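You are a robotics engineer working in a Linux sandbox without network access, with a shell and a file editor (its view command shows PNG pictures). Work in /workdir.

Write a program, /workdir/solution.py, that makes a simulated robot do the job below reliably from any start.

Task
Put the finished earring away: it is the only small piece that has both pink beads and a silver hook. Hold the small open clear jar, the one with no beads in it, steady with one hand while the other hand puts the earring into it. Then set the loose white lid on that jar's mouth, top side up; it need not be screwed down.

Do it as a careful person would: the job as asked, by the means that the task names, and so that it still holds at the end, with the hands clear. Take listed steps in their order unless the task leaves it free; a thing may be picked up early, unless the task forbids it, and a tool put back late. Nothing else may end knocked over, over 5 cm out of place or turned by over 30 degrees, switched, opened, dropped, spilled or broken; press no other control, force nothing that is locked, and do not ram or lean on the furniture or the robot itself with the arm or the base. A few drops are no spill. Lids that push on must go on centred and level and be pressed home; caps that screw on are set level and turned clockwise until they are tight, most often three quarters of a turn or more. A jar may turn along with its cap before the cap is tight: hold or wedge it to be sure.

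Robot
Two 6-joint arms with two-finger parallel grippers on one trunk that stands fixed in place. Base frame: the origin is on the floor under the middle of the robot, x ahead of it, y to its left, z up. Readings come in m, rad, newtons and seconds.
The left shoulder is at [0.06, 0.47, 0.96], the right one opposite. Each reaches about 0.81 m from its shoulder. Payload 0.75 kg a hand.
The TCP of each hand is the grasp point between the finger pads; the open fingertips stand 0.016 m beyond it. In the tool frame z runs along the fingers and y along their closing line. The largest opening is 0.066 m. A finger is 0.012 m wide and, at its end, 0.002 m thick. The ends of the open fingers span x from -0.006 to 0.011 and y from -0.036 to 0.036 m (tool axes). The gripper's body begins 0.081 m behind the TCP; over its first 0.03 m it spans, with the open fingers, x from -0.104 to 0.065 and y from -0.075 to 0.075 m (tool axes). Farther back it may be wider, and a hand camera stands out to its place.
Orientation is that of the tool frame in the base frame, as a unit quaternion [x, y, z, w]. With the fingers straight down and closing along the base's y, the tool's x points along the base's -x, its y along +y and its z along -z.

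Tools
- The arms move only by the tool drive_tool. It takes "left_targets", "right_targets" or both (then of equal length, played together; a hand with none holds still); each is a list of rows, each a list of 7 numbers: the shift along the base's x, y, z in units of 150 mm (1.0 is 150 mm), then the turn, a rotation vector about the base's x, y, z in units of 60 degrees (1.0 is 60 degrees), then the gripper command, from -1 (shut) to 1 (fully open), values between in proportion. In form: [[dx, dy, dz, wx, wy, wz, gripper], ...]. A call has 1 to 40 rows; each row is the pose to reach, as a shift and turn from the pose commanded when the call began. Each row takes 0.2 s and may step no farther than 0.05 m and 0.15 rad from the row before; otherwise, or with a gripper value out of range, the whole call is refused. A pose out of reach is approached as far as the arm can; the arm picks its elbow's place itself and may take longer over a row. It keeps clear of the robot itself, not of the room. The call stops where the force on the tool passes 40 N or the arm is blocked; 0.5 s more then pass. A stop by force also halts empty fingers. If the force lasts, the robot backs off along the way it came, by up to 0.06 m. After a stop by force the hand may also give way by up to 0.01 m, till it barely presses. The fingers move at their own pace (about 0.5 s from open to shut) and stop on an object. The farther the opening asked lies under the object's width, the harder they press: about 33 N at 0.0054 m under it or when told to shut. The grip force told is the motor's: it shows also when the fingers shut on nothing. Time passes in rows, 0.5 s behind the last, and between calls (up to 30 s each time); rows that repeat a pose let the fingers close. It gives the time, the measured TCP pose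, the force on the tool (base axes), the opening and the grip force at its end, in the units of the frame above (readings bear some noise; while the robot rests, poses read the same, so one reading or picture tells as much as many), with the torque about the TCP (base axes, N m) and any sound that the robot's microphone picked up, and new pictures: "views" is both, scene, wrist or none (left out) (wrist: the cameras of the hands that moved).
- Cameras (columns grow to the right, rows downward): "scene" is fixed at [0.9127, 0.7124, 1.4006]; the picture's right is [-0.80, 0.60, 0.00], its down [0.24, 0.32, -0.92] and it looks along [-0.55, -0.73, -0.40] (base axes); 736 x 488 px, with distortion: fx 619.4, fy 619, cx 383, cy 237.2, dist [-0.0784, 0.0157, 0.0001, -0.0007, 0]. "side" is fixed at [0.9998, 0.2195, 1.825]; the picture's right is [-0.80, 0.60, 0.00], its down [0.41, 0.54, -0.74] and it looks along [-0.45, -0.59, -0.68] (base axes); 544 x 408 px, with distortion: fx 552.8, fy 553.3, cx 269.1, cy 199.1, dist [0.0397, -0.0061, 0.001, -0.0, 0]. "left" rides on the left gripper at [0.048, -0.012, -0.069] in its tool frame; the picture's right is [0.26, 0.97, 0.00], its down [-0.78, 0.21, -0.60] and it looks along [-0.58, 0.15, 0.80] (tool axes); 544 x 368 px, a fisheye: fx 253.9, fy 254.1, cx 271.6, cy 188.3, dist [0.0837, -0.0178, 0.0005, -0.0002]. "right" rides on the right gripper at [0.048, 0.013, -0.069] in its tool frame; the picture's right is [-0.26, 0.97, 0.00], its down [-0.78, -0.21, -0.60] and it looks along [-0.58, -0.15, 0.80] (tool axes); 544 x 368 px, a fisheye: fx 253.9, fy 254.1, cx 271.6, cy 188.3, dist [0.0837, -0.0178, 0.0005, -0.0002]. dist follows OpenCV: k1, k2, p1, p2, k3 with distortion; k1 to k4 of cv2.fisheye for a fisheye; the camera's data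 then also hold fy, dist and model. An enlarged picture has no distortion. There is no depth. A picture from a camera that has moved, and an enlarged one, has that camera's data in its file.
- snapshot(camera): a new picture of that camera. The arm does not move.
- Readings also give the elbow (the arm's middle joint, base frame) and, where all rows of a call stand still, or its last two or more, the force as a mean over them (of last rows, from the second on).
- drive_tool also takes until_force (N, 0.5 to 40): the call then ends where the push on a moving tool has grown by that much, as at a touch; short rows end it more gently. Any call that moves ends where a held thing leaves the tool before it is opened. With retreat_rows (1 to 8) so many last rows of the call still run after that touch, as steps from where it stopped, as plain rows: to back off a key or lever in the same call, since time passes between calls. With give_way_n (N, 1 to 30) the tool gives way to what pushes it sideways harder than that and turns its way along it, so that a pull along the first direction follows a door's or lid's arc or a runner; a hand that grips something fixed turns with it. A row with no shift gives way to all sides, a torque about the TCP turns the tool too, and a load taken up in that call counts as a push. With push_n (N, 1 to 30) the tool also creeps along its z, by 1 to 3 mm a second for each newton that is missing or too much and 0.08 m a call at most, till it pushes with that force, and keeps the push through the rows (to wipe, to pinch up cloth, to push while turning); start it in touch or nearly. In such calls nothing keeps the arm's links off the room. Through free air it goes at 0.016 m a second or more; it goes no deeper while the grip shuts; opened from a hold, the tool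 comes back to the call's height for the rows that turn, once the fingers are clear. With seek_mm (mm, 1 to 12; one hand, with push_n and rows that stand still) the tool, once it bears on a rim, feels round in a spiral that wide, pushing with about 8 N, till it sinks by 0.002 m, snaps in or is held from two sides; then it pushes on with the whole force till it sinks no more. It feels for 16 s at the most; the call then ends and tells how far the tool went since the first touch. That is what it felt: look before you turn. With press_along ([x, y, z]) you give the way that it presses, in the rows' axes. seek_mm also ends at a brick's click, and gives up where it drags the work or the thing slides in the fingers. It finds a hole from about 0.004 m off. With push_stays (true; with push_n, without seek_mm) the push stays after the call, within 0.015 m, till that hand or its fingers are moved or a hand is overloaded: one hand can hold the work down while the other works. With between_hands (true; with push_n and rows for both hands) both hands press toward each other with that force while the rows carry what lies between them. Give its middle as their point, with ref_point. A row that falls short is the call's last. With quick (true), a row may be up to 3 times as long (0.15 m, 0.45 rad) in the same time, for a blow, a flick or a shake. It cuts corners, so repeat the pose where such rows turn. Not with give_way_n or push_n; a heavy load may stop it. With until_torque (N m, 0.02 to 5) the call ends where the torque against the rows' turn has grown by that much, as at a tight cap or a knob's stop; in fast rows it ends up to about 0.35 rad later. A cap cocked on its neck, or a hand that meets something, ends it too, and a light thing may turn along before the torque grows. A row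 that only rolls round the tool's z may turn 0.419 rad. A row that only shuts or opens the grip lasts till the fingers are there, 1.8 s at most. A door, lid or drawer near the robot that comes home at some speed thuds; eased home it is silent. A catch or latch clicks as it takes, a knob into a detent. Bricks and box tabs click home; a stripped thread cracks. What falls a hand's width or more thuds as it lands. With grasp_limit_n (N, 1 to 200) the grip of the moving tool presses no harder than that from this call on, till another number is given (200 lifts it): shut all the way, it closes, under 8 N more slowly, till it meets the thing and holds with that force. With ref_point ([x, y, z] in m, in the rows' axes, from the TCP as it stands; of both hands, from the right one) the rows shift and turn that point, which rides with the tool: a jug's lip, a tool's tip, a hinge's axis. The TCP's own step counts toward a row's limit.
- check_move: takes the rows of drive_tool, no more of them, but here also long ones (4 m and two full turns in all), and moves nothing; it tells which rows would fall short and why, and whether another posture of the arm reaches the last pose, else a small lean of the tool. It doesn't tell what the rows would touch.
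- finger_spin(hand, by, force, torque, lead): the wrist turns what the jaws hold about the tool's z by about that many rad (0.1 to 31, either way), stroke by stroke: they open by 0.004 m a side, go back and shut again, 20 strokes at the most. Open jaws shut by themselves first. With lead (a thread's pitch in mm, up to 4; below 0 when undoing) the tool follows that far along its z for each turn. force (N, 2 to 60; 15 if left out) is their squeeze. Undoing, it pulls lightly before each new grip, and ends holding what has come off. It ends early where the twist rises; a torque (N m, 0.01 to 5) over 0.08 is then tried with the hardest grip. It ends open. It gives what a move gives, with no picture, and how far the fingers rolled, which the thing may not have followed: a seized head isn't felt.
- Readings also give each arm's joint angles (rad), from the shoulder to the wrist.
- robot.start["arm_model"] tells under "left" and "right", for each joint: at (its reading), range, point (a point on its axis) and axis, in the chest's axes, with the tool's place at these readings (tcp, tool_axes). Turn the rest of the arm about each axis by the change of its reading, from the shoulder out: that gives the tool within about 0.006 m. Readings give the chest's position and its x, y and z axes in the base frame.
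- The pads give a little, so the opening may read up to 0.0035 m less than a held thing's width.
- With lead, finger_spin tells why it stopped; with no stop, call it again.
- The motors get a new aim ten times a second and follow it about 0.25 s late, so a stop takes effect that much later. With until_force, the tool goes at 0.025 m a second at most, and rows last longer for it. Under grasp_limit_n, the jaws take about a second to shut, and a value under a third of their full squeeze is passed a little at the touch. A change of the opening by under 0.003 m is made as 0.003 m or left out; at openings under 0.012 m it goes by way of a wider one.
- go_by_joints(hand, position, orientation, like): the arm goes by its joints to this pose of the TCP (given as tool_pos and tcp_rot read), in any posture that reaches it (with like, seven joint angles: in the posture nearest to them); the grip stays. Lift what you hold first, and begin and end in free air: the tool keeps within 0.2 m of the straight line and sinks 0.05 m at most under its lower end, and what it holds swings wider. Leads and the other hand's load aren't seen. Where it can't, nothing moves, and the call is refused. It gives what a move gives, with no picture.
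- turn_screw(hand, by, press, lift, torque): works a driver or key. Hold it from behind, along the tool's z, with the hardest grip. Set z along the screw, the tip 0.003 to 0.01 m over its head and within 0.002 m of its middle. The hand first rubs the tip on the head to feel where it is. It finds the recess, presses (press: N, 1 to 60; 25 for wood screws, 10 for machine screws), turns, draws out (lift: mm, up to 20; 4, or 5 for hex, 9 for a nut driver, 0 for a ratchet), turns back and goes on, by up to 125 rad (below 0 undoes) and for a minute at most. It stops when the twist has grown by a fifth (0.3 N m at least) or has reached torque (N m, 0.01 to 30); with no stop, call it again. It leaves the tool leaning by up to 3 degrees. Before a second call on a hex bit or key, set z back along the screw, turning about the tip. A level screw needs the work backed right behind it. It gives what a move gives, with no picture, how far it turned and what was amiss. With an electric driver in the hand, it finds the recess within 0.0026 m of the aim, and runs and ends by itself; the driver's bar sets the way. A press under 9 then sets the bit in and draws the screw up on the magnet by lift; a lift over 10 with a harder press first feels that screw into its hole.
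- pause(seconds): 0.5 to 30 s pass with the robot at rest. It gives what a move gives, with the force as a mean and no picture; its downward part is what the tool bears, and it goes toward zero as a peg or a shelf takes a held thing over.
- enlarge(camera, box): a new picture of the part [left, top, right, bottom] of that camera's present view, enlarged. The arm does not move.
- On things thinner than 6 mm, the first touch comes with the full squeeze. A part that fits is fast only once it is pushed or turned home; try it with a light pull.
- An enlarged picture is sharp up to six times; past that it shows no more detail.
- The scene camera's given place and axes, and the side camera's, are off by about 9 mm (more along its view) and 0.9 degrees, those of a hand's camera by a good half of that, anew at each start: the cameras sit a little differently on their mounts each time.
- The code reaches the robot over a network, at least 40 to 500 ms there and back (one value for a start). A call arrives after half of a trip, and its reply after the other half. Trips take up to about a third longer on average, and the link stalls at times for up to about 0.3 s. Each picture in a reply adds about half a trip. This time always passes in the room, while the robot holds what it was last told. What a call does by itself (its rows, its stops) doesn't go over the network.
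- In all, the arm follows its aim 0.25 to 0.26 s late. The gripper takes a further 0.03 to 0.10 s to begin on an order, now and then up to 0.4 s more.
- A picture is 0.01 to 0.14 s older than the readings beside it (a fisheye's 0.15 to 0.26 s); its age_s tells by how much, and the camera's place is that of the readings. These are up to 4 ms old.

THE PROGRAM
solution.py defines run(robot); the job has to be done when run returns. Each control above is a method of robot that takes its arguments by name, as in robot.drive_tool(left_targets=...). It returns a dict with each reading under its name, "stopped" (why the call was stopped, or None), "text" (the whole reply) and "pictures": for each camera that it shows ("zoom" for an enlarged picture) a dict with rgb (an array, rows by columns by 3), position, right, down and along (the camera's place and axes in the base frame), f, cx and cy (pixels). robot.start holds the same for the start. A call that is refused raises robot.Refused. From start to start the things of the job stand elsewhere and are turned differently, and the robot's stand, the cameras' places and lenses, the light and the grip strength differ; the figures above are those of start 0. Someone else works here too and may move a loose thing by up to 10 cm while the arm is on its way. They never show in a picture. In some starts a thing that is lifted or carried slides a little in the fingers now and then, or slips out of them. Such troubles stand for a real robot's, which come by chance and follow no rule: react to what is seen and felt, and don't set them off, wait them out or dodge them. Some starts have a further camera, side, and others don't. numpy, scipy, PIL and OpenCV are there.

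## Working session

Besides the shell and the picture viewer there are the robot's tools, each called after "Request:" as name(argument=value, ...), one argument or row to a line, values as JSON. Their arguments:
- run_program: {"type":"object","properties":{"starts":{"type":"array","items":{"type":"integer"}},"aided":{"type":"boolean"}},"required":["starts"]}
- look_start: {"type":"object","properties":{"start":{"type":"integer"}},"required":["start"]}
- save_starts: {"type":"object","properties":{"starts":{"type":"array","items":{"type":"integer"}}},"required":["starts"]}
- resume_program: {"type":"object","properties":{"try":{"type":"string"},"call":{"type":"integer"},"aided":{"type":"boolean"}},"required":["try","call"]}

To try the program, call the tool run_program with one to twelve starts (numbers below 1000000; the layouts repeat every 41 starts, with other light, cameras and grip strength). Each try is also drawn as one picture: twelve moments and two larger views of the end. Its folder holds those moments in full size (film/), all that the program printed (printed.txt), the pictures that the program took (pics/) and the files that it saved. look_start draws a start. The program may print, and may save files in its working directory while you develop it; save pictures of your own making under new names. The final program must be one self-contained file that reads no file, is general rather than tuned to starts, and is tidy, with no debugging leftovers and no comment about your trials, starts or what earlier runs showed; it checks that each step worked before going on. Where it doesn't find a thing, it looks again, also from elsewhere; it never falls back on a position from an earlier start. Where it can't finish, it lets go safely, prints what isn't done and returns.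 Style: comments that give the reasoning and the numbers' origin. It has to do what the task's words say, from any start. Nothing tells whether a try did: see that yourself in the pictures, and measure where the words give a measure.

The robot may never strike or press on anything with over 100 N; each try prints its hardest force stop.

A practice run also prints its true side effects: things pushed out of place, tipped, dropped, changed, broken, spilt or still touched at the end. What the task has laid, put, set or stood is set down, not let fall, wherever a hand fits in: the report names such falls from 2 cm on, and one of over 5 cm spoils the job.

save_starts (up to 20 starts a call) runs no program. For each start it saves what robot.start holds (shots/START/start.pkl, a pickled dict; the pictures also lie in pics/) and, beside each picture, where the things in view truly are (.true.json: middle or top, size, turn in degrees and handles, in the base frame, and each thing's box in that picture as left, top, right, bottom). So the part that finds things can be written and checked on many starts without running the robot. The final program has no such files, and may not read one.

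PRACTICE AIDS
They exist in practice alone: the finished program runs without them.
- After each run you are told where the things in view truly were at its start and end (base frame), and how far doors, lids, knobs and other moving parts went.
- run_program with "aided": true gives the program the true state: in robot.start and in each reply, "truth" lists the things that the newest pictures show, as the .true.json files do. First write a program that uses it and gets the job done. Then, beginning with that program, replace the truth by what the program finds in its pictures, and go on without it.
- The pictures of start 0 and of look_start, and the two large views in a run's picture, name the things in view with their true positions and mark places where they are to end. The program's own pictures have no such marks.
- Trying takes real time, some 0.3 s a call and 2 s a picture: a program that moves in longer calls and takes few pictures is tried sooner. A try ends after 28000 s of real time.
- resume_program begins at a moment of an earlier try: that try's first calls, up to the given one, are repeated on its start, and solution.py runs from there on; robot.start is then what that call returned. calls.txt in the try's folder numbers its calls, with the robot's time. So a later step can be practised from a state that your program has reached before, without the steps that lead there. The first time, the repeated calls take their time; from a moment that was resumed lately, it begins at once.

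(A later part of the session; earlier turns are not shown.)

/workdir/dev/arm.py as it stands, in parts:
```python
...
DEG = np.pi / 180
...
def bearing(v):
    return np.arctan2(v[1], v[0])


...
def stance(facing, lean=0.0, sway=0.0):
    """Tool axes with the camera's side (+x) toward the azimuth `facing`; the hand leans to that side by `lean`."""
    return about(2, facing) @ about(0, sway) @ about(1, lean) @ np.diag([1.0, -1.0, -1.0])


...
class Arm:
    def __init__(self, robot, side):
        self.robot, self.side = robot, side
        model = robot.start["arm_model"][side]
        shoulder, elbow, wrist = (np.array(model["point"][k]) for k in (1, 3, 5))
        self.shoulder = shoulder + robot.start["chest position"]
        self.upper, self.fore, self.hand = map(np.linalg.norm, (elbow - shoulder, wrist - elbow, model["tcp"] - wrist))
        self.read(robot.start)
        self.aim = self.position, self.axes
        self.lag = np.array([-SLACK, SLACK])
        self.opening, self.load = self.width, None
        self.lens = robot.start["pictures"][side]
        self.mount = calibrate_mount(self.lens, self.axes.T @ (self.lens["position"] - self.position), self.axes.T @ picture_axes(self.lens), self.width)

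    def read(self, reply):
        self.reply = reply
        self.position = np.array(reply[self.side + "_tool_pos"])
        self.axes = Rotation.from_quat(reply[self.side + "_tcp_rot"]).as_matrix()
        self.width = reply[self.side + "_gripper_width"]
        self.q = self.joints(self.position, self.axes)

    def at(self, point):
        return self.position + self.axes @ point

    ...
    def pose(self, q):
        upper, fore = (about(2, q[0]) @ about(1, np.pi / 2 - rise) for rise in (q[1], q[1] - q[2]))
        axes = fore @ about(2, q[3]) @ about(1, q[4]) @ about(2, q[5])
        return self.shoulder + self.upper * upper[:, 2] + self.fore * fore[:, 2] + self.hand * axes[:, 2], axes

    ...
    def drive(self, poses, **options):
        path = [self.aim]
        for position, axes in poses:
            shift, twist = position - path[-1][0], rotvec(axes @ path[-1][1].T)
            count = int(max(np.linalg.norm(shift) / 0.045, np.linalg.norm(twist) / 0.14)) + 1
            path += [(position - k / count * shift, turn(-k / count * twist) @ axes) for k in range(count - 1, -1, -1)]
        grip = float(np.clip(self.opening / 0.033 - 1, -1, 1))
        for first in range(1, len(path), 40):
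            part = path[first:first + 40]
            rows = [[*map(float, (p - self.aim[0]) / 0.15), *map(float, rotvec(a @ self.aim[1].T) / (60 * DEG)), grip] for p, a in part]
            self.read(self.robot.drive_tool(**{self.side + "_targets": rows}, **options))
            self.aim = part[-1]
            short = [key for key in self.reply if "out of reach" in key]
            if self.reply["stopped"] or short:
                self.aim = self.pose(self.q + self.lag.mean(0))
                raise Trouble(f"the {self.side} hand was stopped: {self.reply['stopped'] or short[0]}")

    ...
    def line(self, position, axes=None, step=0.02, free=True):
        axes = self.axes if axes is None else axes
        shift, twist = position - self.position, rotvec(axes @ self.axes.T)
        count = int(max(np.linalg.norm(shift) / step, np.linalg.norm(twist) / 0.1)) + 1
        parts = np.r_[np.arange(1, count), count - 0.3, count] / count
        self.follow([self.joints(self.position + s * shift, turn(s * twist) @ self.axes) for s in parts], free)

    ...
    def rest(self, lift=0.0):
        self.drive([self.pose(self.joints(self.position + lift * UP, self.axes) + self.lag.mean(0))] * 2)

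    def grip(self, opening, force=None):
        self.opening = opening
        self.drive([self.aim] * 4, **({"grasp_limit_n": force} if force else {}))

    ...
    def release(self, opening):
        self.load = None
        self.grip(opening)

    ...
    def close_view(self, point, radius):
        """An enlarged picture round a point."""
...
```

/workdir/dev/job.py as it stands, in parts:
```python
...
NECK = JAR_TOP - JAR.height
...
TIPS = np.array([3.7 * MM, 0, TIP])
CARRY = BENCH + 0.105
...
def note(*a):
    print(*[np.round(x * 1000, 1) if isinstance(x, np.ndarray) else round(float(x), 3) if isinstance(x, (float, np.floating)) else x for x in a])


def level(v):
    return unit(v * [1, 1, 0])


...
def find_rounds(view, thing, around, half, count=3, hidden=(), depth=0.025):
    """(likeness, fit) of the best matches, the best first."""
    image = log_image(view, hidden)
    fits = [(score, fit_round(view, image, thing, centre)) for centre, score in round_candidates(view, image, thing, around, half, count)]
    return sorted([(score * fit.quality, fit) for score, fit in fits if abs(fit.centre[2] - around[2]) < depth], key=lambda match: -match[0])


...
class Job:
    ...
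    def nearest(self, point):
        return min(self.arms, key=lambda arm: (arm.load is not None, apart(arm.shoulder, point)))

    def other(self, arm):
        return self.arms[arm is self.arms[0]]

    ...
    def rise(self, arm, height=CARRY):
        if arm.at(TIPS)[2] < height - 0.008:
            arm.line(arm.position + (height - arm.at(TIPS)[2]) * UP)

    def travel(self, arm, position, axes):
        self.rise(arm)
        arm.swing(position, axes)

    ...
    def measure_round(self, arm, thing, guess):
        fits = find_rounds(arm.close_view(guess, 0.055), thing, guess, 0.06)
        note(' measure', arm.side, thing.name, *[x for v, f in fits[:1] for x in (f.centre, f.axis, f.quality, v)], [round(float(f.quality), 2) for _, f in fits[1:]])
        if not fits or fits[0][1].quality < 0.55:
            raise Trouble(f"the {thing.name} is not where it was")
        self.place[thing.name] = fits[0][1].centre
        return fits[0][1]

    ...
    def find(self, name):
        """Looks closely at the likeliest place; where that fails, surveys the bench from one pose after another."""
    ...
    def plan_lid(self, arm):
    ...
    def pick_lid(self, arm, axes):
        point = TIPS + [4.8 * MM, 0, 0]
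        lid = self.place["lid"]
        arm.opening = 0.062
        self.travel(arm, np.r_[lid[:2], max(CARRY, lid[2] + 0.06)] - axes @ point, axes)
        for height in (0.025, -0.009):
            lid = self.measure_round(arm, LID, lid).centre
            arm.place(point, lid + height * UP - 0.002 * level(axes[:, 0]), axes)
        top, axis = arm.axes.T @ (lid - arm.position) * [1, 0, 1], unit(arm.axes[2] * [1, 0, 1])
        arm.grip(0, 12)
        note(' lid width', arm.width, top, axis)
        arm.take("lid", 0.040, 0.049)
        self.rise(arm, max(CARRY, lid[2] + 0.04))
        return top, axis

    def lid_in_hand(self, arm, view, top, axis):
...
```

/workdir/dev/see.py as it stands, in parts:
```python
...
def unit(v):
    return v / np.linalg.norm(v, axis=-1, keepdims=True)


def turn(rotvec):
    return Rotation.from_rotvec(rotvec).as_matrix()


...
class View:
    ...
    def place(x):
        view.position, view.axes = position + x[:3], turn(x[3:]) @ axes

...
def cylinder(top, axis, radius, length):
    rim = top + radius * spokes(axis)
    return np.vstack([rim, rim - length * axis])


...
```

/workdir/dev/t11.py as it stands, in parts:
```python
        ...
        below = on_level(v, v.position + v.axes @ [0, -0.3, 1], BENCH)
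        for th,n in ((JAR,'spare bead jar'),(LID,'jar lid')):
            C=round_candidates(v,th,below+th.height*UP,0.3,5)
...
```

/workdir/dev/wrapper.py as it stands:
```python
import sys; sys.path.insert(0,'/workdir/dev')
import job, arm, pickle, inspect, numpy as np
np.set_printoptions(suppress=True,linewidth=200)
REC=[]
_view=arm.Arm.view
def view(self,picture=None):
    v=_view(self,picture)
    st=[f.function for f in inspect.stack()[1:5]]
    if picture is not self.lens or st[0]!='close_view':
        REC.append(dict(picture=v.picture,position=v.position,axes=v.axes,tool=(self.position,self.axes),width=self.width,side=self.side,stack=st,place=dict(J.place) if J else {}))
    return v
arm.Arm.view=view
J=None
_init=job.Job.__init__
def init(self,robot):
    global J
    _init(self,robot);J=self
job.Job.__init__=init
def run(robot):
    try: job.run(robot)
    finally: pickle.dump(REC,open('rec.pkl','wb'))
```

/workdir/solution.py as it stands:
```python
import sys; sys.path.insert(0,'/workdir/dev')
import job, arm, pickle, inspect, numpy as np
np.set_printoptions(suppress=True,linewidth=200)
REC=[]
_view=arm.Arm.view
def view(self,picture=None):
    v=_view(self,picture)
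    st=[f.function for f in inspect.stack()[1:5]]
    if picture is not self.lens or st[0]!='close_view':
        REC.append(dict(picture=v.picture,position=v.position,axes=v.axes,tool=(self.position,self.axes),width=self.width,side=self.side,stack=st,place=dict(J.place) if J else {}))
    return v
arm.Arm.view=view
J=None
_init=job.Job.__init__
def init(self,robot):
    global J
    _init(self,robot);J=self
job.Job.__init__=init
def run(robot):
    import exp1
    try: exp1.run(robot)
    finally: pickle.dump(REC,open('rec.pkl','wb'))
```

View /workdir/v/a.png

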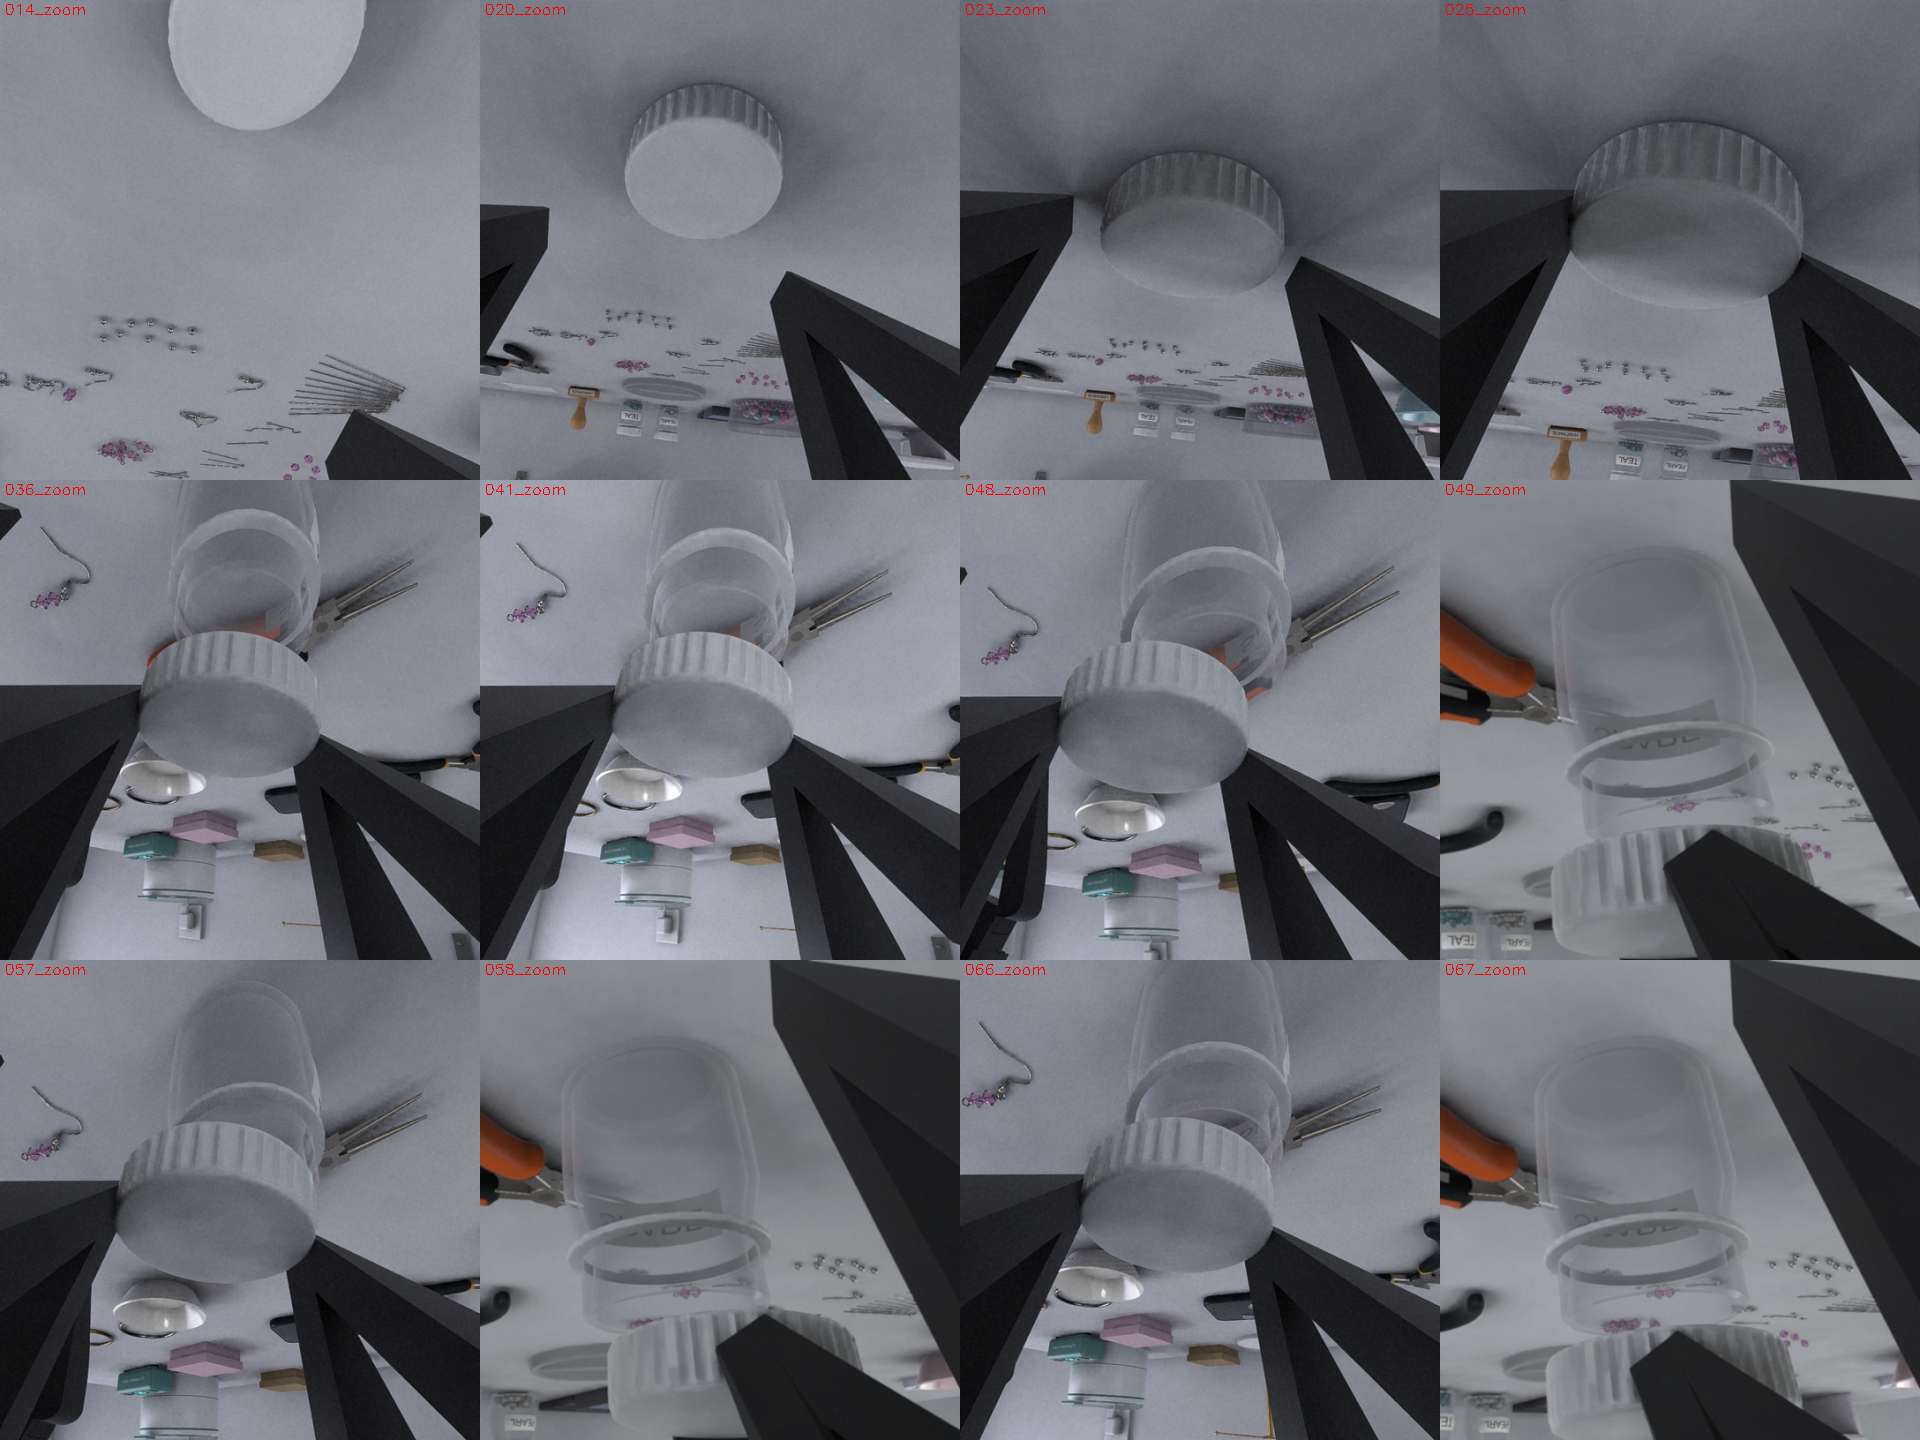

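```bash
cd /workdir && cat > dev/exp1.py <<'E'
from job import *
def plumb(fit,point):
    h=(point-fit.centre)@fit.axis
    return fit.centre+h*(fit.axis-UP)
def run(robot):
    job=Job(robot)
    job.find('jar');job.find('lid')
    arm=job.nearest(job.place['lid']);obs=job.other(arm)
    pick,axes=job.plan_lid(arm)
    point = TIPS + [4.8 * MM, 0, 0]
    lid = job.place["lid"]
    arm.opening = 0.062
    job.travel(arm, np.r_[lid[:2], max(CARRY, lid[2] + 0.06)] - pick @ point, pick)
    for height in (0.03, 0.01, -0.009):
        fit = job.measure_round(arm, LID, lid)
        lid=plumb(fit,arm.at(point))
        arm.place(point, lid + height * UP - 0.002 * level(pick[:, 0]), pick)
    arm.close_view(lid,0.04)
    top, axis = arm.axes.T @ (lid - arm.position) * [1, 0, 1], unit(arm.axes.T@fit.axis * [1, 0, 1])
    arm.grip(0, 30)
    note(' lid width', arm.width, top, axis)
    arm.close_view(arm.at(top),0.04)
    def T(): return {t['name']:np.array(t['centre']) for t in robot.snapshot(camera=arm.side).get('truth',[])}
    def tr(tag):
        t=T()
        note(tag,'read',arm.at(top+0.006*-axis),'true',t.get('jar lid'),'diff',t['jar lid']-arm.at(top-0.006*axis),'jar',t.get('spare bead jar'))
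    tr('bench')
    job.rise(arm)
    tr('up')
    ring=job.place['jar'];upright=UP
    job.travel(arm,ring+0.09*UP-axes@top,axes)
    f=level(axes[:,0]);l=np.cross(UP,f)
    for h in (0.075,0.06,0.05,0.04,0.032):
        arm.place(top,ring+h*UP,axes)
        view=arm.close_view((ring+arm.at(top))/2,0.065)
        hidden=[cylinder(arm.at(top+MM*axis),arm.axes@axis,23.5*MM,14*MM)]
        fit=find_rounds(view,JAR,ring,0.05,hidden=hidden)[0][1]
        note('ring',h,fit.centre,fit.axis,fit.quality,'plumb',plumb(fit,arm.at(top)))
        tr('  ')
        if h>0.055: ring=plumb(fit,arm.at(top))
        with suppress(Trouble): job.lid_in_hand(arm,view,top,axis)
        if h==0.06: axes=turn(np.cross(axes@axis,fit.axis))@axes
    t=T();ring=ring*1;ring[:2]=(arm.at(top)+t['spare bead jar']-t['jar lid'])[:2];ring[2]=arm.at(top)[2]-(t['jar lid'][2]+0.006-0.8056)
    note('true ring',ring)
    for off in [(0,0),(3,0),(-3,0),(0,3)]:
        o=(off[0]*f+off[1]*l)*MM
        arm.place(top,ring+0.029*UP+o,axes,1*MM,3)
        d=arm.at(top)-ring
        note('ABOVE',off,np.array([d@f,d@l,d[2]]));tr('  ')
        r=robot.drive_tool(**{arm.side+'_targets':[[0,0,0,0,0,0,-1]]*2},push_n=6,seek_mm=6,press_along=[0,0,-1])
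        arm.read(r);print([x for x in r['text'].split('\n') if 'first touch' in x or 'seek' in x or 'stop' in x or x.startswith('t:')],r['stopped'])
        arm.aim=arm.pose(arm.q+arm.lag.mean(0))
        d=arm.at(top)-ring
        note('OFF',off,np.array([d@f,d@l,d[2]]));tr('  ')
        arm.close_view(ring,0.05)
        arm.line(arm.position+(0.03-d[2])*UP,step=0.005)
E
```

```text
(no output)
```

Request:
run_program(
  starts=[3],
  aided=true,
)

```text
start 3: the program ran to its end; ended at 209 s after 84 calls; force stops 0; side effects: jar spare/cap is still touched; picture: runs/018_start3/film.png
truly, at the start (base frame, m): spare bead jar middle [0.442, -0.079, 0.789], turned 125.0 degrees; bead earring middle [0.407, -0.15, 0.761], turned 1.0 degrees; jar lid middle [0.38, 0.12, 0.766], turned -90.0 degrees; bead drop middle [0.41, -0.166, 0.763], turned to -60.6 degrees (shut -125.0, open 125.0); ear hook middle [0.542, 0.155, 0.761], turned -35.0 degrees; ear hook middle [0.555, 0.076, 0.761], turned -29.0 degrees; sorting dish middle [0.55, -0.25, 0.772], turned -90.0 degrees; bead link middle [0.572, 0.063, 0.763], turned 66.0 degrees; ear hook middle [0.57, 0.045, 0.761], turned -92.0 degrees; round-nose pliers handle middle [0.482, -0.105, 0.766], turned to -0.0 degrees (shut 0.0, open 15.0); ear hook middle [0.571, 0.02, 0.761], turned 9.0 degrees; ear hook middle [0.57, 0.019, 0.761], turned -166.0 degrees; round-nose pliers middle [0.507, -0.101, 0.766], turned -90.0 degrees; ear hook middle [0.587, 0.141, 0.761], turned -1.0 degrees; steel bangle middle [0.6, -0.335, 0.762], turned -90.0 degrees; bead link middle [0.631, 0.096, 0.763], turned 101.0 degrees
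truly, at the end (base frame, m): spare bead jar middle [0.447, -0.067, 0.789], turned 126.0 degrees; bead earring middle [0.407, -0.15, 0.761], turned 1.0 degrees; jar lid middle [0.447, -0.067, 0.818], turned -135.0 degrees; round-nose pliers handle middle [0.482, -0.105, 0.766], turned to -0.0 degrees (shut 0.0, open 15.0); round-nose pliers middle [0.507, -0.101, 0.766], turned -90.0 degrees; bead drop middle [0.41, -0.166, 0.763], turned to -60.6 degrees (shut -125.0, open 125.0); ear hook middle [0.571, 0.02, 0.761], turned 9.0 degrees; ear hook middle [0.57, 0.019, 0.761], turned -166.0 degrees; ear hook middle [0.57, 0.045, 0.761], turned -92.0 degrees; ear hook middle [0.571, 0.05, 0.761], turned -5.0 degrees; ear hook middle [0.555, 0.076, 0.761], turned -29.0 degrees; bead link middle [0.572, 0.063, 0.763], turned 66.0 degrees; sorting dish middle [0.55, -0.25, 0.772], turned -90.0 degrees; flat-nose pliers handle middle [0.684, -0.025, 0.764], turned to -0.0 degrees (shut 0.0, open 24.0); ear hook middle [0.542, 0.155, 0.761], turned -35.0 degrees; bead link middle [0.636, 0.086, 0.763], turned 51.0 degrees
truly, parts that move: bead drop turns from -125 (shut) to 125 (open) degrees: -60.6 at the start, -60.6 to -60.6 on the way, -60.6 at the end; round-nose pliers handle turns from 0 (shut) to 15 (open) degrees: -0 at the start, -0 to -0 on the way, -0 at the end; kitchen scale tare button slides from 0 (shut) to 2 (open) mm: -0 at the start, -0 to -0 on the way, -0 at the end; flat-nose pliers handle turns from 0 (shut) to 24 (open) degrees: -0 at the start, -0 to -0 on the way, -0 at the end; hook eye turns from 0 (shut) to 70 (open) degrees: -0 at the start, -0 to -0 on the way, -0 at the end
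.]
 in hand [4.5 0.  6.3] [-543.6    0.2 -839.3] [0.68, 0.54, 0.67, 0.44, 0.66]
ring 0.06 [440.2 -70.4 808. ] [111.5  44.5 992.8] 0.945 plumb [447.7 -67.4 807.6]
   read [446.2 -69.1 868.9] true [443. -83. 868.] diff [ -3.2 -13.9  -0.9] jar [442. -79. 789.]
 in hand [ 4.6 -0.   6.3] [-547.     0.2 -837.2] [0.64, 0.48, 0.62, 0.49, 0.65]
ring 0.05 [441.6 -69.9 810.7] [ 79.5  44.6 995.8] 0.787 plumb [445.6 -67.6 810.5]
   read [445.7 -67.6 854.8] true [443. -81. 853.] diff [ -2.7 -13.4  -1.8] jar [442. -79. 789.]
 in hand [ 4.5 -0.   6.6] [-539.7    0.5 -841.8] [0.6, 0.49, 0.61, 0.62, 0.61]
ring 0.04 [443.2 -68.3 813.1] [ 11.7  36.5 999.3] 0.62 plumb [443.6 -67.1 813.1]
   read [446.4 -69.7 842. ] true [443. -83. 840.] diff [ -3.4 -13.3  -2. ] jar [442. -79. 789.]
 in hand [ 4.6 -0.   6.4] [-545.7    1.  -838. ] [0.7, 0.43, 0.7, 0.52, 0.67]
ring 0.032 [444.9 -66.2 807.9] [-25.   -6.3 999.7] 0.37 plumb [444.2 -66.4 807.9]
   read [444.2 -68.  832. ] true [441. -81. 830.] diff [ -3.2 -13.   -2. ] jar [442. -79. 789.]
 in hand [ 4.6 -0.   6.5] [-543.8    1.  -839.2] [0.67, 0.45, 0.69, 0.66, 0.67]
true ring [445.9 -65.8 807.5]
ABOVE (0, 0) [ 1.  -0.6 26.4]
   read [445.  -64.9 828. ] true [441. -78. 825.] diff [ -4.  -13.1  -3. ] jar [442. -79. 789.]
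['t: 122.2', 'the left tool went since the first touch: [0.0106, 0.0063, -0.0009]'] None
OFF (0, 0) [ -7.  -12.7  18.7]
   read [459.6 -63.6 820.3] true [455. -77. 819.] diff [ -4.6 -13.4  -1.3] jar [454. -77. 789.]
ABOVE (3, 0) [ 7.2  1.6 19.6]
   read [439.3 -61.5 821.2] true [436. -75. 819.] diff [ -3.3 -13.5  -2.2] jar [435. -74. 790.]
['t: 151.6', 'the left tool went since the first touch: [0.0, -0.0073, -0.0007]'] None
OFF (3, 0) [-2.7  5.6 17.9]
   read [442.8 -71.8 819.5] true [438. -85. 818.] diff [ -4.8 -13.2  -1.5] jar [438. -86. 789.]
ABOVE (-3, 0) [ 0.  -0.4 26.2]
   read [445.4 -65.7 827.8] true [442. -79. 826.] diff [ -3.4 -13.3  -1.8] jar [441. -78. 797.]
['t: 179.0', 'the left tool went since the first touch: [0.0106, 0.0041, -0.0004]'] None
OFF (-3, 0) [ -9.6 -11.5  18. ]
   read [460.3 -66.2 819.6] true [456. -80. 818.] diff [ -4.3 -13.8  -1.6] jar [456. -79. 789.]
ABOVE (0, 3) [ 2.7  2.3 18.8]
   read [441.6 -65.4 820.4] true [438. -78. 819.] diff [ -3.6 -12.6  -1.4] jar [438. -78. 789.]
['t: 205.0', 'the left tool went since the first touch: [0.0082, 0.0083, -0.0003]'] None
OFF (0, 3) [ 0.9 -9.5 18.1]
   read [451.9 -59.4 819.6] true [448. -72. 818.] diff [ -3.9 -12.6  -1.6] jar [448. -72. 789.]
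```

```bash
cd /workdir && grep -v observe runs/018_start3/printed.txt
```

```text
 measure right jar [446.9 -72.7 806.4] [  -2.2   -2.4 1000. ] 0.944 0.536 [0.36, 0.15]
 measure left lid [367.8 124.8 777.6] [-20.1  69.4 997.4] 0.822 0.62 [0.28]
lid plan (30, 180, 130)
 measure left lid [373.2 134.6 770.4] [ 33.7  19.1 999.3] 0.981 0.396 [0.32, 0.32]
 measure left lid [381.2 137.7 771.2] [  3.1  18.6 999.8] 0.733 0.451 [0.31]
 measure left lid [384.6 138.6 771.3] [ 52.3  33.4 998.1] 0.878 0.467 [0.37, 0.19]
 lid width 0.044 [ 6.7 -0.   6.8] [-544.9    0.  -838.5]
bench read [383.6 139.2 765.4] true [380. 120. 766.] diff [ -3.6 -19.2   0.6] jar [442. -79. 789.]
up read [383.  136.9 867.6] true [383. 120. 871.] diff [  0.  -16.9   3.4] jar [442. -79. 789.]
ring 0.075 [438.4 -70.8 807.3] [ 90.7  56.7 994.3] 0.967 plumb [445.1 -66.6 806.9]
   read [446.4 -72.1 874.5] true [444. -86. 875.] diff [ -2.4 -13.9   0.5] jar [442. -79. 789.]
 in hand [4.5 0.  6.3] [-543.6    0.2 -839.3] [0.68, 0.54, 0.67, 0.44, 0.66]
ring 0.06 [440.2 -70.4 808. ] [111.5  44.5 992.8] 0.945 plumb [447.7 -67.4 807.6]
   read [446.2 -69.1 868.9] true [443. -83. 868.] diff [ -3.2 -13.9  -0.9] jar [442. -79. 789.]
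 in hand [ 4.6 -0.   6.3] [-547.     0.2 -837.2] [0.64, 0.48, 0.62, 0.49, 0.65]
ring 0.05 [441.6 -69.9 810.7] [ 79.5  44.6 995.8] 0.787 plumb [445.6 -67.6 810.5]
   read [445.7 -67.6 854.8] true [443. -81. 853.] diff [ -2.7 -13.4  -1.8] jar [442. -79. 789.]
 in hand [ 4.5 -0.   6.6] [-539.7    0.5 -841.8] [0.6, 0.49, 0.61, 0.62, 0.61]
ring 0.04 [443.2 -68.3 813.1] [ 11.7  36.5 999.3] 0.62 plumb [443.6 -67.1 813.1]
   read [446.4 -69.7 842. ] true [443. -83. 840.] diff [ -3.4 -13.3  -2. ] jar [442. -79. 789.]
 in hand [ 4.6 -0.   6.4] [-545.7    1.  -838. ] [0.7, 0.43, 0.7, 0.52, 0.67]
ring 0.032 [444.9 -66.2 807.9] [-25.   -6.3 999.7] 0.37 plumb [444.2 -66.4 807.9]
   read [444.2 -68.  832. ] true [441. -81. 830.] diff [ -3.2 -13.   -2. ] jar [442. -79. 789.]
 in hand [ 4.6 -0.   6.5] [-543.8    1.  -839.2] [0.67, 0.45, 0.69, 0.66, 0.67]
true ring [445.9 -65.8 807.5]
ABOVE (0, 0) [ 1.  -0.6 26.4]
   read [445.  -64.9 828. ] true [441. -78. 825.] diff [ -4.  -13.1  -3. ] jar [442. -79. 789.]
['t: 122.2', 'the left tool went since the first touch: [0.0106, 0.0063, -0.0009]'] None
OFF (0, 0) [ -7.  -12.7  18.7]
   read [459.6 -63.6 820.3] true [455. -77. 819.] diff [ -4.6 -13.4  -1.3] jar [454. -77. 789.]
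ABOVE (3, 0) [ 7.2  1.6 19.6]
   read [439.3 -61.5 821.2] true [436. -75. 819.] diff [ -3.3 -13.5  -2.2] jar [435. -74. 790.]
['t: 151.6', 'the left tool went since the first touch: [0.0, -0.0073, -0.0007]'] None
OFF (3, 0) [-2.7  5.6 17.9]
   read [442.8 -71.8 819.5] true [438. -85. 818.] diff [ -4.8 -13.2  -1.5] jar [438. -86. 789.]
ABOVE (-3, 0) [ 0.  -0.4 26.2]
   read [445.4 -65.7 827.8] true [442. -79. 826.] diff [ -3.4 -13.3  -1.8] jar [441. -78. 797.]
['t: 179.0', 'the left tool went since the first touch: [0.0106, 0.0041, -0.0004]'] None
OFF (-3, 0) [ -9.6 -11.5  18. ]
   read [460.3 -66.2 819.6] true [456. -80. 818.] diff [ -4.3 -13.8  -1.6] jar [456. -79. 789.]
ABOVE (0, 3) [ 2.7  2.3 18.8]
   read [441.6 -65.4 820.4] true [438. -78. 819.] diff [ -3.6 -12.6  -1.4] jar [438. -78. 789.]
['t: 205.0', 'the left tool went since the first touch: [0.0082, 0.0083, -0.0003]'] None
OFF (0, 3) [ 0.9 -9.5 18.1]
   read [451.9 -59.4 819.6] true [448. -72. 818.] diff [ -3.9 -12.6  -1.6] jar [448. -72. 789.]
```

```bash
cd /workdir && python - <<'E'
s=open('dev/exp1.py').read()
i=s.index("    for h in (0.075")
s=s[:i]+'''    for h in (0.075,0.06):
        arm.place(top,ring+h*UP,axes)
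        view=arm.close_view((ring+arm.at(top))/2,0.065)
        hidden=[cylinder(arm.at(top+MM*axis),arm.axes@axis,23.5*MM,14*MM)]
        fit=find_rounds(view,JAR,ring,0.05,hidden=hidden)[0][1]
        note('ring',h,fit.centre,fit.axis,fit.quality,'plumb',plumb(fit,arm.at(top)))
        ring=plumb(fit,arm.at(top))
        if h==0.06: axes=turn(np.cross(axes@axis,fit.axis))@axes
    D=[]
    def TT(): return {t['name']:np.array(t['centre']) for t in arm.reply['truth']}
    for h in (0.04,0.034,0.03):
        arm.place(top,ring+h*UP,axes);t=T()
        D.append(arm.at(top-0.006*axis)-t['jar lid'])
    ring=np.mean(D,0)+t['spare bead jar']+0.0166*UP
    note('true ring',ring)
    for off in [5,4,3.2,2.5,2,1.5,1,0]:
        o=off*f*MM
        arm.place(top,ring+0.029*UP+o,axes,0.7*MM,3)
        d=arm.at(top)-ring
        note('ABOVE',off,np.array([d@f,d@l,d[2]]))
        z=0.029
        for k in range(6):
            z-=0.003
            arm.line(ring+z*UP+o-axes@top,axes,0.003,free=False)
            d=arm.at(top)-ring
            note('   ',z,np.array([d@f,d@l,d[2]]),arm.reply['left_force'])
            if d[2]-z>0.005: break
        arm.rest(0.001);tr('  ')
        arm.close_view(ring+0.015*UP,0.05)
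        if d[2]<0.0205: break
        arm.line(arm.position+(0.03-d[2])*UP,step=0.005)
    arm.release(0.06)
    arm.close_view(ring+0.015*UP,0.05)
    for h in (0.02,0.02,0.02):
        arm.line(arm.position + h * UP)
        view = arm.close_view(ring, 0.05)
        fits = find_rounds(view, LID, ring + 0.019 * UP, 0.04)
        note(' after', *[x for v, f in fits[:1] for x in (f.centre - ring, f.axis, f.quality)])
'''
open('dev/exp1.py','w').write(s)
E
```

```text
(no output)
```

Request:
run_program(
  starts=[3],
  aided=true,
)

```text
start 3: the program ran to its end; ended at 249 s after 138 calls; force stops 0; side effects: none; picture: runs/019_start3/film.png
truly, at the start (base frame, m): spare bead jar middle [0.442, -0.079, 0.789], turned 125.0 degrees; bead earring middle [0.407, -0.15, 0.761], turned 1.0 degrees; jar lid middle [0.38, 0.12, 0.766], turned -90.0 degrees; bead drop middle [0.41, -0.166, 0.763], turned to -60.6 degrees (shut -125.0, open 125.0); ear hook middle [0.542, 0.155, 0.761], turned -35.0 degrees; ear hook middle [0.555, 0.076, 0.761], turned -29.0 degrees; sorting dish middle [0.55, -0.25, 0.772], turned -90.0 degrees; bead link middle [0.572, 0.063, 0.763], turned 66.0 degrees; ear hook middle [0.57, 0.045, 0.761], turned -92.0 degrees; round-nose pliers handle middle [0.482, -0.105, 0.766], turned to -0.0 degrees (shut 0.0, open 15.0); ear hook middle [0.571, 0.02, 0.761], turned 9.0 degrees; ear hook middle [0.57, 0.019, 0.761], turned -166.0 degrees; round-nose pliers middle [0.507, -0.101, 0.766], turned -90.0 degrees; ear hook middle [0.587, 0.141, 0.761], turned -1.0 degrees; steel bangle middle [0.6, -0.335, 0.762], turned -90.0 degrees; bead link middle [0.631, 0.096, 0.763], turned 101.0 degrees
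truly, at the end (base frame, m): spare bead jar middle [0.444, -0.08, 0.789], turned 129.0 degrees; bead earring middle [0.407, -0.15, 0.761], turned 1.0 degrees; jar lid middle [0.442, -0.081, 0.821], turned -137.0 degrees; round-nose pliers handle middle [0.482, -0.105, 0.766], turned to -0.0 degrees (shut 0.0, open 15.0); round-nose pliers middle [0.507, -0.101, 0.766], turned -90.0 degrees; bead drop middle [0.41, -0.166, 0.763], turned to -60.6 degrees (shut -125.0, open 125.0); ear hook middle [0.571, 0.02, 0.761], turned 9.0 degrees; ear hook middle [0.57, 0.019, 0.761], turned -166.0 degrees; ear hook middle [0.57, 0.045, 0.761], turned -92.0 degrees; ear hook middle [0.571, 0.05, 0.761], turned -5.0 degrees; ear hook middle [0.555, 0.076, 0.761], turned -29.0 degrees; bead link middle [0.572, 0.063, 0.763], turned 66.0 degrees; sorting dish middle [0.55, -0.25, 0.772], turned -90.0 degrees; flat-nose pliers handle middle [0.684, -0.025, 0.764], turned to -0.0 degrees (shut 0.0, open 24.0); flat-nose pliers middle [0.689, -0.064, 0.765], turned -90.0 degrees; bead link middle [0.636, 0.086, 0.763], turned 51.0 degrees
truly, parts that move: bead drop turns from -125 (shut) to 125 (open) degrees: -60.6 at the start, -60.6 to -60.6 on the way, -60.6 at the end; round-nose pliers handle turns from 0 (shut) to 15 (open) degrees: -0 at the start, -0 to -0 on the way, -0 at the end; kitchen scale tare button slides from 0 (shut) to 2 (open) mm: -0 at the start, -0 to -0 on the way, -0 at the end; flat-nose pliers handle turns from 0 (shut) to 24 (open) degrees: -0 at the start, -0 to -0 on the way, -0 at the end; pin end turns from 0 (shut) to 85 (open) degrees: -0 at the start, -0 to -0 on the way, -0 at the end
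1 24.6] [3.8, -6.1, 5.4]
    0.023 [ 5.   0.4 24.6] [-13.0, 17.3, 3.4]
    0.02 [ 3.3  0.4 24.5] [-4.3, 6.0, 6.5]
    0.017 [ 3.3  0.6 24.2] [-4.1, 4.6, 6.6]
   read [444.  -63.6 824.8] true [438. -77. 824.] diff [ -6.  -13.4  -0.8] jar [442. -80. 790.]
ABOVE 4 [ 5.4  1.8 27. ]
    0.026 [ 2.9  0.8 25.4] [-10.4, 14.0, 3.2]
    0.023 [ 2.8  0.5 24.1] [-6.2, 6.8, 2.9]
    0.02 [ 1.3 -0.1 23.2] [8.6, -10.9, 7.6]
    0.017 [ 1.7  0.2 22.7] [-6.6, 8.9, 6.6]
   read [446.2 -64.6 823.4] true [440. -79. 823.] diff [ -6.2 -14.4  -0.4] jar [443. -79. 789.]
ABOVE 3.2 [ 3.6 -0.4 28.6]
    0.026 [ 1.6  1.3 25.1] [-3.4, 4.2, 3.7]
    0.023 [ 3.5  1.2 23.8] [14.0, -19.1, 1.1]
    0.02 [ 2.1  0.8 23.4] [1.7, -3.7, 7.0]
    0.017 [ 0.8  0.4 22.9] [3.9, -5.6, 8.8]
   read [446.7 -65.3 823.6] true [441. -79. 823.] diff [ -5.7 -13.7  -0.6] jar [443. -80. 789.]
ABOVE 2.5 [ 3.1 -0.2 29.2]
    0.026 [ 2.8  0.2 24.4] [0.5, 0.0, 6.1]
    0.023 [ 1.3  0.5 24.4] [-12.4, 16.8, 4.0]
    0.02 [ 0.4 -0.3 22.6] [7.3, -9.4, 8.8]
    0.017 [ 0.4  0.3 22.8] [-12.7, 20.5, 4.8]
   read [446.7 -65.6 823.4] true [441. -79. 823.] diff [ -5.7 -13.4  -0.4] jar [443. -80. 789.]
ABOVE 2 [ 1.5  0.3 29.1]
    0.026 [ 2.4  1.2 23.5] [2.2, -2.6, 4.8]
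    0.023 [ 2.6  0.2 23.5] [-6.4, 9.1, 4.9]
    0.02 [-1.3 -0.4 23.6] [-2.9, 3.6, 5.9]
    0.017 [-2.7 -1.6 22.7] [7.0, -7.1, 7.2]
   read [448.4 -67.3 823.4] true [443. -81. 822.] diff [ -5.4 -13.7  -1.4] jar [444. -82. 789.]
ABOVE 1.5 [ 2.4 -0.5 28.1]
    0.026 [ 2.5  0.3 25.7] [2.6, -3.3, 5.4]
    0.023 [ 1.8  0.5 24. ] [3.9, -7.1, 6.5]
    0.02 [ 1.1  0.3 23.9] [-14.3, 18.6, 4.7]
    0.017 [-0.4  1.1 23.6] [3.0, -5.8, 8.8]
   read [446.6 -67.  824.3] true [441. -81. 823.] diff [ -5.6 -14.   -1.3] jar [444. -82. 790.]
ABOVE 1 [-0.4  1.6 28.5]
    0.026 [ 2.1 -0.4 24.2] [-8.7, 11.4, 3.7]
    0.023 [ 1.1 -0.1 24.6] [-14.2, 18.9, 3.7]
    0.02 [-0.6  0.5 23.6] [-3.9, 5.1, 6.5]
    0.017 [-1.3  0.6 23.3] [3.7, -7.3, 8.1]
   read [448.1 -67.3 824.3] true [442. -81. 823.] diff [ -6.1 -13.7  -1.3] jar [445. -82. 790.]
ABOVE 0 [ 0.3 -0.4 24.9]
    0.026 [ 0.7  1.7 25.7] [-15.2, 20.5, 1.3]
    0.023 [-1.5 -0.4 24.5] [-8.4, 10.1, 3.2]
    0.02 [-1.4 -0.5 22.1] [7.1, -8.2, 7.0]
    0.017 [-1.  -0.1 22.5] [-14.4, 20.9, 3.5]
   read [448.2 -66.3 823.3] true [443. -80. 822.] diff [ -5.2 -13.7  -1.3] jar [444. -81. 789.]
 after [-3.2 -3.8 22.3] [-69.5  17.3 997.4] 0.624
 after [-6.5 -4.6 23.1] [-95.5  64.1 993.4] 0.926
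 after [-7.7 -7.2 21.7] [-24.9  18.8 999.5] 0.611
```

```bash
cd /workdir && cat > dev/exp2.py <<'E'
from job import *
import pickle,json
def plumb(fit,point):
    h=(point-fit.centre)@fit.axis
    return fit.centre+h*(fit.axis-UP)
def prep(robot):
    job=Job(robot)
    job.find('jar');job.find('lid')
    arm=job.nearest(job.place['lid'])
    pick,axes=job.plan_lid(arm)
    lean=np.arccos(-pick[2,2])
    pick=stance(bearing(pick[:,0]),lean-12*DEG)
    point = TIPS + [4.8 * MM, 0, 0]
    lid = job.place["lid"]
    arm.opening = 0.062
    job.travel(arm, np.r_[lid[:2], max(CARRY, lid[2] + 0.06)] - pick @ point, pick)
    for height in (0.025, -0.009):
        fit = job.measure_round(arm, LID, lid)
        lid=plumb(fit,arm.at(point))
        arm.place(point, lid + height * UP - 0.002 * level(pick[:, 0]), pick)
    top, axis = arm.axes.T @ (lid - arm.position) * [1, 0, 1], unit(arm.axes.T@fit.axis * [1, 0, 1])
    arm.grip(0, 12)
    note(' lid width', arm.width, top, axis)
    job.rise(arm)
    ring=job.place['jar']
    job.travel(arm,ring+0.09*UP-axes@top,axes)
    for h in (0.075,0.06):
        arm.place(top,ring+h*UP,axes)
        view=arm.close_view((ring+arm.at(top))/2,0.065)
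        top,axis=job.lid_in_hand(arm,view,top,axis)
        hidden=[cylinder(arm.at(top+MM*axis),arm.axes@axis,23.5*MM,14*MM)]
        fit=find_rounds(view,JAR,ring,0.05,hidden=hidden)[0][1]
        note('ring',h,fit.centre,fit.axis,fit.quality,'plumb',plumb(fit,arm.at(top)))
        ring=plumb(fit,arm.at(top))
        f=level(axes[:,0])
        if h==0.075: axes=turn(np.cross(axes@axis,unit(fit.axis+np.tan(14*DEG)*f)))@axes
    t={t['name']:np.array(t['centre']) for t in robot.snapshot(camera=arm.side)['truth']}
    true=arm.at(top)-0.006*unit(UP+0.25*f)-t['jar lid']+t['spare bead jar']+0.0166*UP
    note('ring',ring,'true ring',true)
    arm.robot=None
    pickle.dump((arm,top,axis,axes,ring,true,fit.axis),open('/workdir/dev/state.pkl','wb'))
def test(robot,P):
    arm,top,axis,axes,ring,true,upright=pickle.load(open('/workdir/dev/state.pkl','rb'));arm.robot=robot
    f=level(axes[:,0]);l=np.cross(UP,f)
    def tr(tag):
        t={t['name']:np.array(t['centre']) for t in robot.snapshot(camera=arm.side)['truth']}
        d=t['jar lid']-t['spare bead jar'];r=arm.at(top)-true
        note(tag,'read',np.array([r@f,r@l,r[2]]),'true',np.array([d@f,d@l,d[2]]),'jar',t['spare bead jar'])
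    e=np.array(P['e'])*MM
    ring=true+e[0]*f+e[1]*l+e[2]*UP
    n=unit(UP+np.tan(14*DEG)*f)
    start=ring+(NECK+P['clear']*MM)*UP+0.012*n+P['d']*MM*f
    arm.place(top,start+0.009*UP,axes)
    arm.line(start,axes,0.003)
    tr('hooked')
    arm.line(start-P['slide']*MM*f-P['sink']*MM*UP,axes,0.003,free=False)
    arm.rest()
    tr('slid')
    arm.release(0.06)
    tr('released')
def run(robot):
    P=json.load(open('/workdir/dev/P.json'))
    if 'arm_model' in robot.start and robot.start['t']<1: return prep(robot)
    p=P.pop(0);json.dump(P,open('/workdir/dev/P.json','w'));print(p)
    test(robot,p)
E
echo '[]' > dev/P.json
sed 's/try: job.run(robot)/import exp2\n    try: exp2.run(robot)/' dev/wrapper.py > solution.py
```

```text
(no output)
```

Request:
run_program(
  starts=[3],
  aided=true,
)

```text
start 3: the program ran to its end; ended at 69 s after 29 calls; force stops 0; side effects: jar spare/cap is still touched; picture: runs/020_start3/film.png
truly, at the start (base frame, m): spare bead jar middle [0.442, -0.079, 0.789], turned 125.0 degrees; bead earring middle [0.407, -0.15, 0.761], turned 1.0 degrees; jar lid middle [0.38, 0.12, 0.766], turned -90.0 degrees; bead drop middle [0.41, -0.166, 0.763], turned to -60.6 degrees (shut -125.0, open 125.0); ear hook middle [0.542, 0.155, 0.761], turned -35.0 degrees; ear hook middle [0.555, 0.076, 0.761], turned -29.0 degrees; sorting dish middle [0.55, -0.25, 0.772], turned -90.0 degrees; bead link middle [0.572, 0.063, 0.763], turned 66.0 degrees; ear hook middle [0.57, 0.045, 0.761], turned -92.0 degrees; round-nose pliers handle middle [0.482, -0.105, 0.766], turned to -0.0 degrees (shut 0.0, open 15.0); ear hook middle [0.571, 0.02, 0.761], turned 9.0 degrees; ear hook middle [0.57, 0.019, 0.761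], turned -166.0 degrees; round-nose pliers middle [0.507, -0.101, 0.766], turned -90.0 degrees; ear hook middle [0.587, 0.141, 0.761], turned -1.0 degrees; steel bangle middle [0.6, -0.335, 0.762], turned -90.0 degrees; bead link middle [0.631, 0.096, 0.763], turned 101.0 degrees
truly, at the end (base frame, m): spare bead jar middle [0.442, -0.079, 0.789], turned 125.0 degrees; bead earring middle [0.407, -0.15, 0.761], turned 1.0 degrees; jar lid middle [0.438, -0.08, 0.86], turned -139.0 degrees; round-nose pliers handle middle [0.482, -0.105, 0.766], turned to -0.0 degrees (shut 0.0, open 15.0); round-nose pliers middle [0.507, -0.101, 0.766], turned -90.0 degrees; bead drop middle [0.41, -0.166, 0.763], turned to -60.6 degrees (shut -125.0, open 125.0); ear hook middle [0.571, 0.02, 0.761], turned 9.0 degrees; ear hook middle [0.57, 0.019, 0.761], turned -166.0 degrees; ear hook middle [0.57, 0.045, 0.761], turned -92.0 degrees; ear hook middle [0.571, 0.05, 0.761], turned -5.0 degrees; ear hook middle [0.555, 0.076, 0.761], turned -29.0 degrees; bead link middle [0.572, 0.063, 0.763], turned 66.0 degrees; sorting dish middle [0.55, -0.25, 0.772], turned -90.0 degrees; flat-nose pliers handle middle [0.684, -0.025, 0.764], turned to -0.0 degrees (shut 0.0, open 24.0); ear hook middle [0.542, 0.155, 0.761], turned -35.0 degrees; bead link middle [0.636, 0.086, 0.763], turned 51.0 degrees
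truly, parts that move: bead drop turns from -125 (shut) to 125 (open) degrees: -60.6 at the start, -60.6 to -60.6 on the way, -60.6 at the end; round-nose pliers handle turns from 0 (shut) to 15 (open) degrees: -0 at the start, -0 to -0 on the way, -0 at the end; kitchen scale tare button slides from 0 (shut) to 2 (open) mm: -0 at the start, -0 to -0 on the way, -0 at the end; flat-nose pliers handle turns from 0 (shut) to 24 (open) degrees: -0 at the start, -0 to -0 on the way, -0 at the end
 observe jar
 observe lid 0.863 [356.6 122.4 772. ]
 observe earring 0.705 [ 409.4 -165.1  763. ] 0.042 [ 619.8 -160.1  763. ] 0.109 [ 562.9 -100.2  763. ] 0.445 [538.5  79.3 763. ]
 observe jar 0.215 [468.5 -94.2 805.6]
 observe lid
 observe earring 0.855 [ 427.4 -176.1  763. ]
 observe jar 0.481 [446.5 -72.4 805.6]
 observe lid 0.674 [410.8 131.4 772. ] 0.514 [ 567.2 -337.7  772. ] 0.366 [ 529.2 -252.6  772. ]
 observe earring 0.465 [594.5  51.9 763. ] 0.366 [657.2  91.9 763. ] 0.998 [816.1 225.3 763. ]
 measure right jar [446.6 -72.1 806.8] [  -0.8   -3.3 1000. ] 0.944 0.529 [0.35, 0.28]
 observe jar 0.306 [457.1 -73.2 805.6]
 observe lid 0.808 [369.2 123.6 772. ]
 observe earring 0.427 [ 431.7 -174.1  763. ] 0.706 [681.5 -48.6 763. ] 0.176 [551.1  89.2 763. ] 0.112 [604.  117.9 763. ]
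 measure left lid [367.5 124.6 777.4] [-18.6  73.8 997.1] 0.8 0.601 [0.31]
lid plan (30, 180, 130)
 measure left lid [368.7 129.2 773. ] [-40.  -15.1 999.1] 0.84 0.483 [0.35, 0.27]
 measure left lid [377.8 134.2 771.8] [ 76.5  34.8 996.5] 0.9 0.531 [0.35, 0.33]
 lid width 0.044 [ 7.2 -0.   6.4] [-381.8    0.  -924.2]
 in hand [ 3.7 -0.   6.3] [-394.2    0.2 -919. ] [0.54, 0.53, 0.74, 0.53, 0.5]
ring 0.075 [438.2 -71.1 808.3] [ 74.7  65.9 995. ] 0.929 plumb [444.  -66.  807.9]
 in hand [ 3.7 -0.   6.3] [-392.1    0.7 -919.9] [0.71, 0.46, 0.61, 0.71, 0.69]
ring 0.06 [444.  -68.2 808.1] [113.9  53.  992.1] 0.93 plumb [450.7 -65.1 807.7]
ring [450.7 -65.1 807.7] true ring [449.4 -65.3 807.1]
```

```bash
cd /workdir && python - <<'E'
import json
base=dict(d=6,clear=1,slide=11,sink=1)
json.dump([dict(base,e=e) for e in ([0,0,0],[3,2,0],[-3,-2,1.5])],open('dev/P.json','w'))
E
```

```text
(no output)
```

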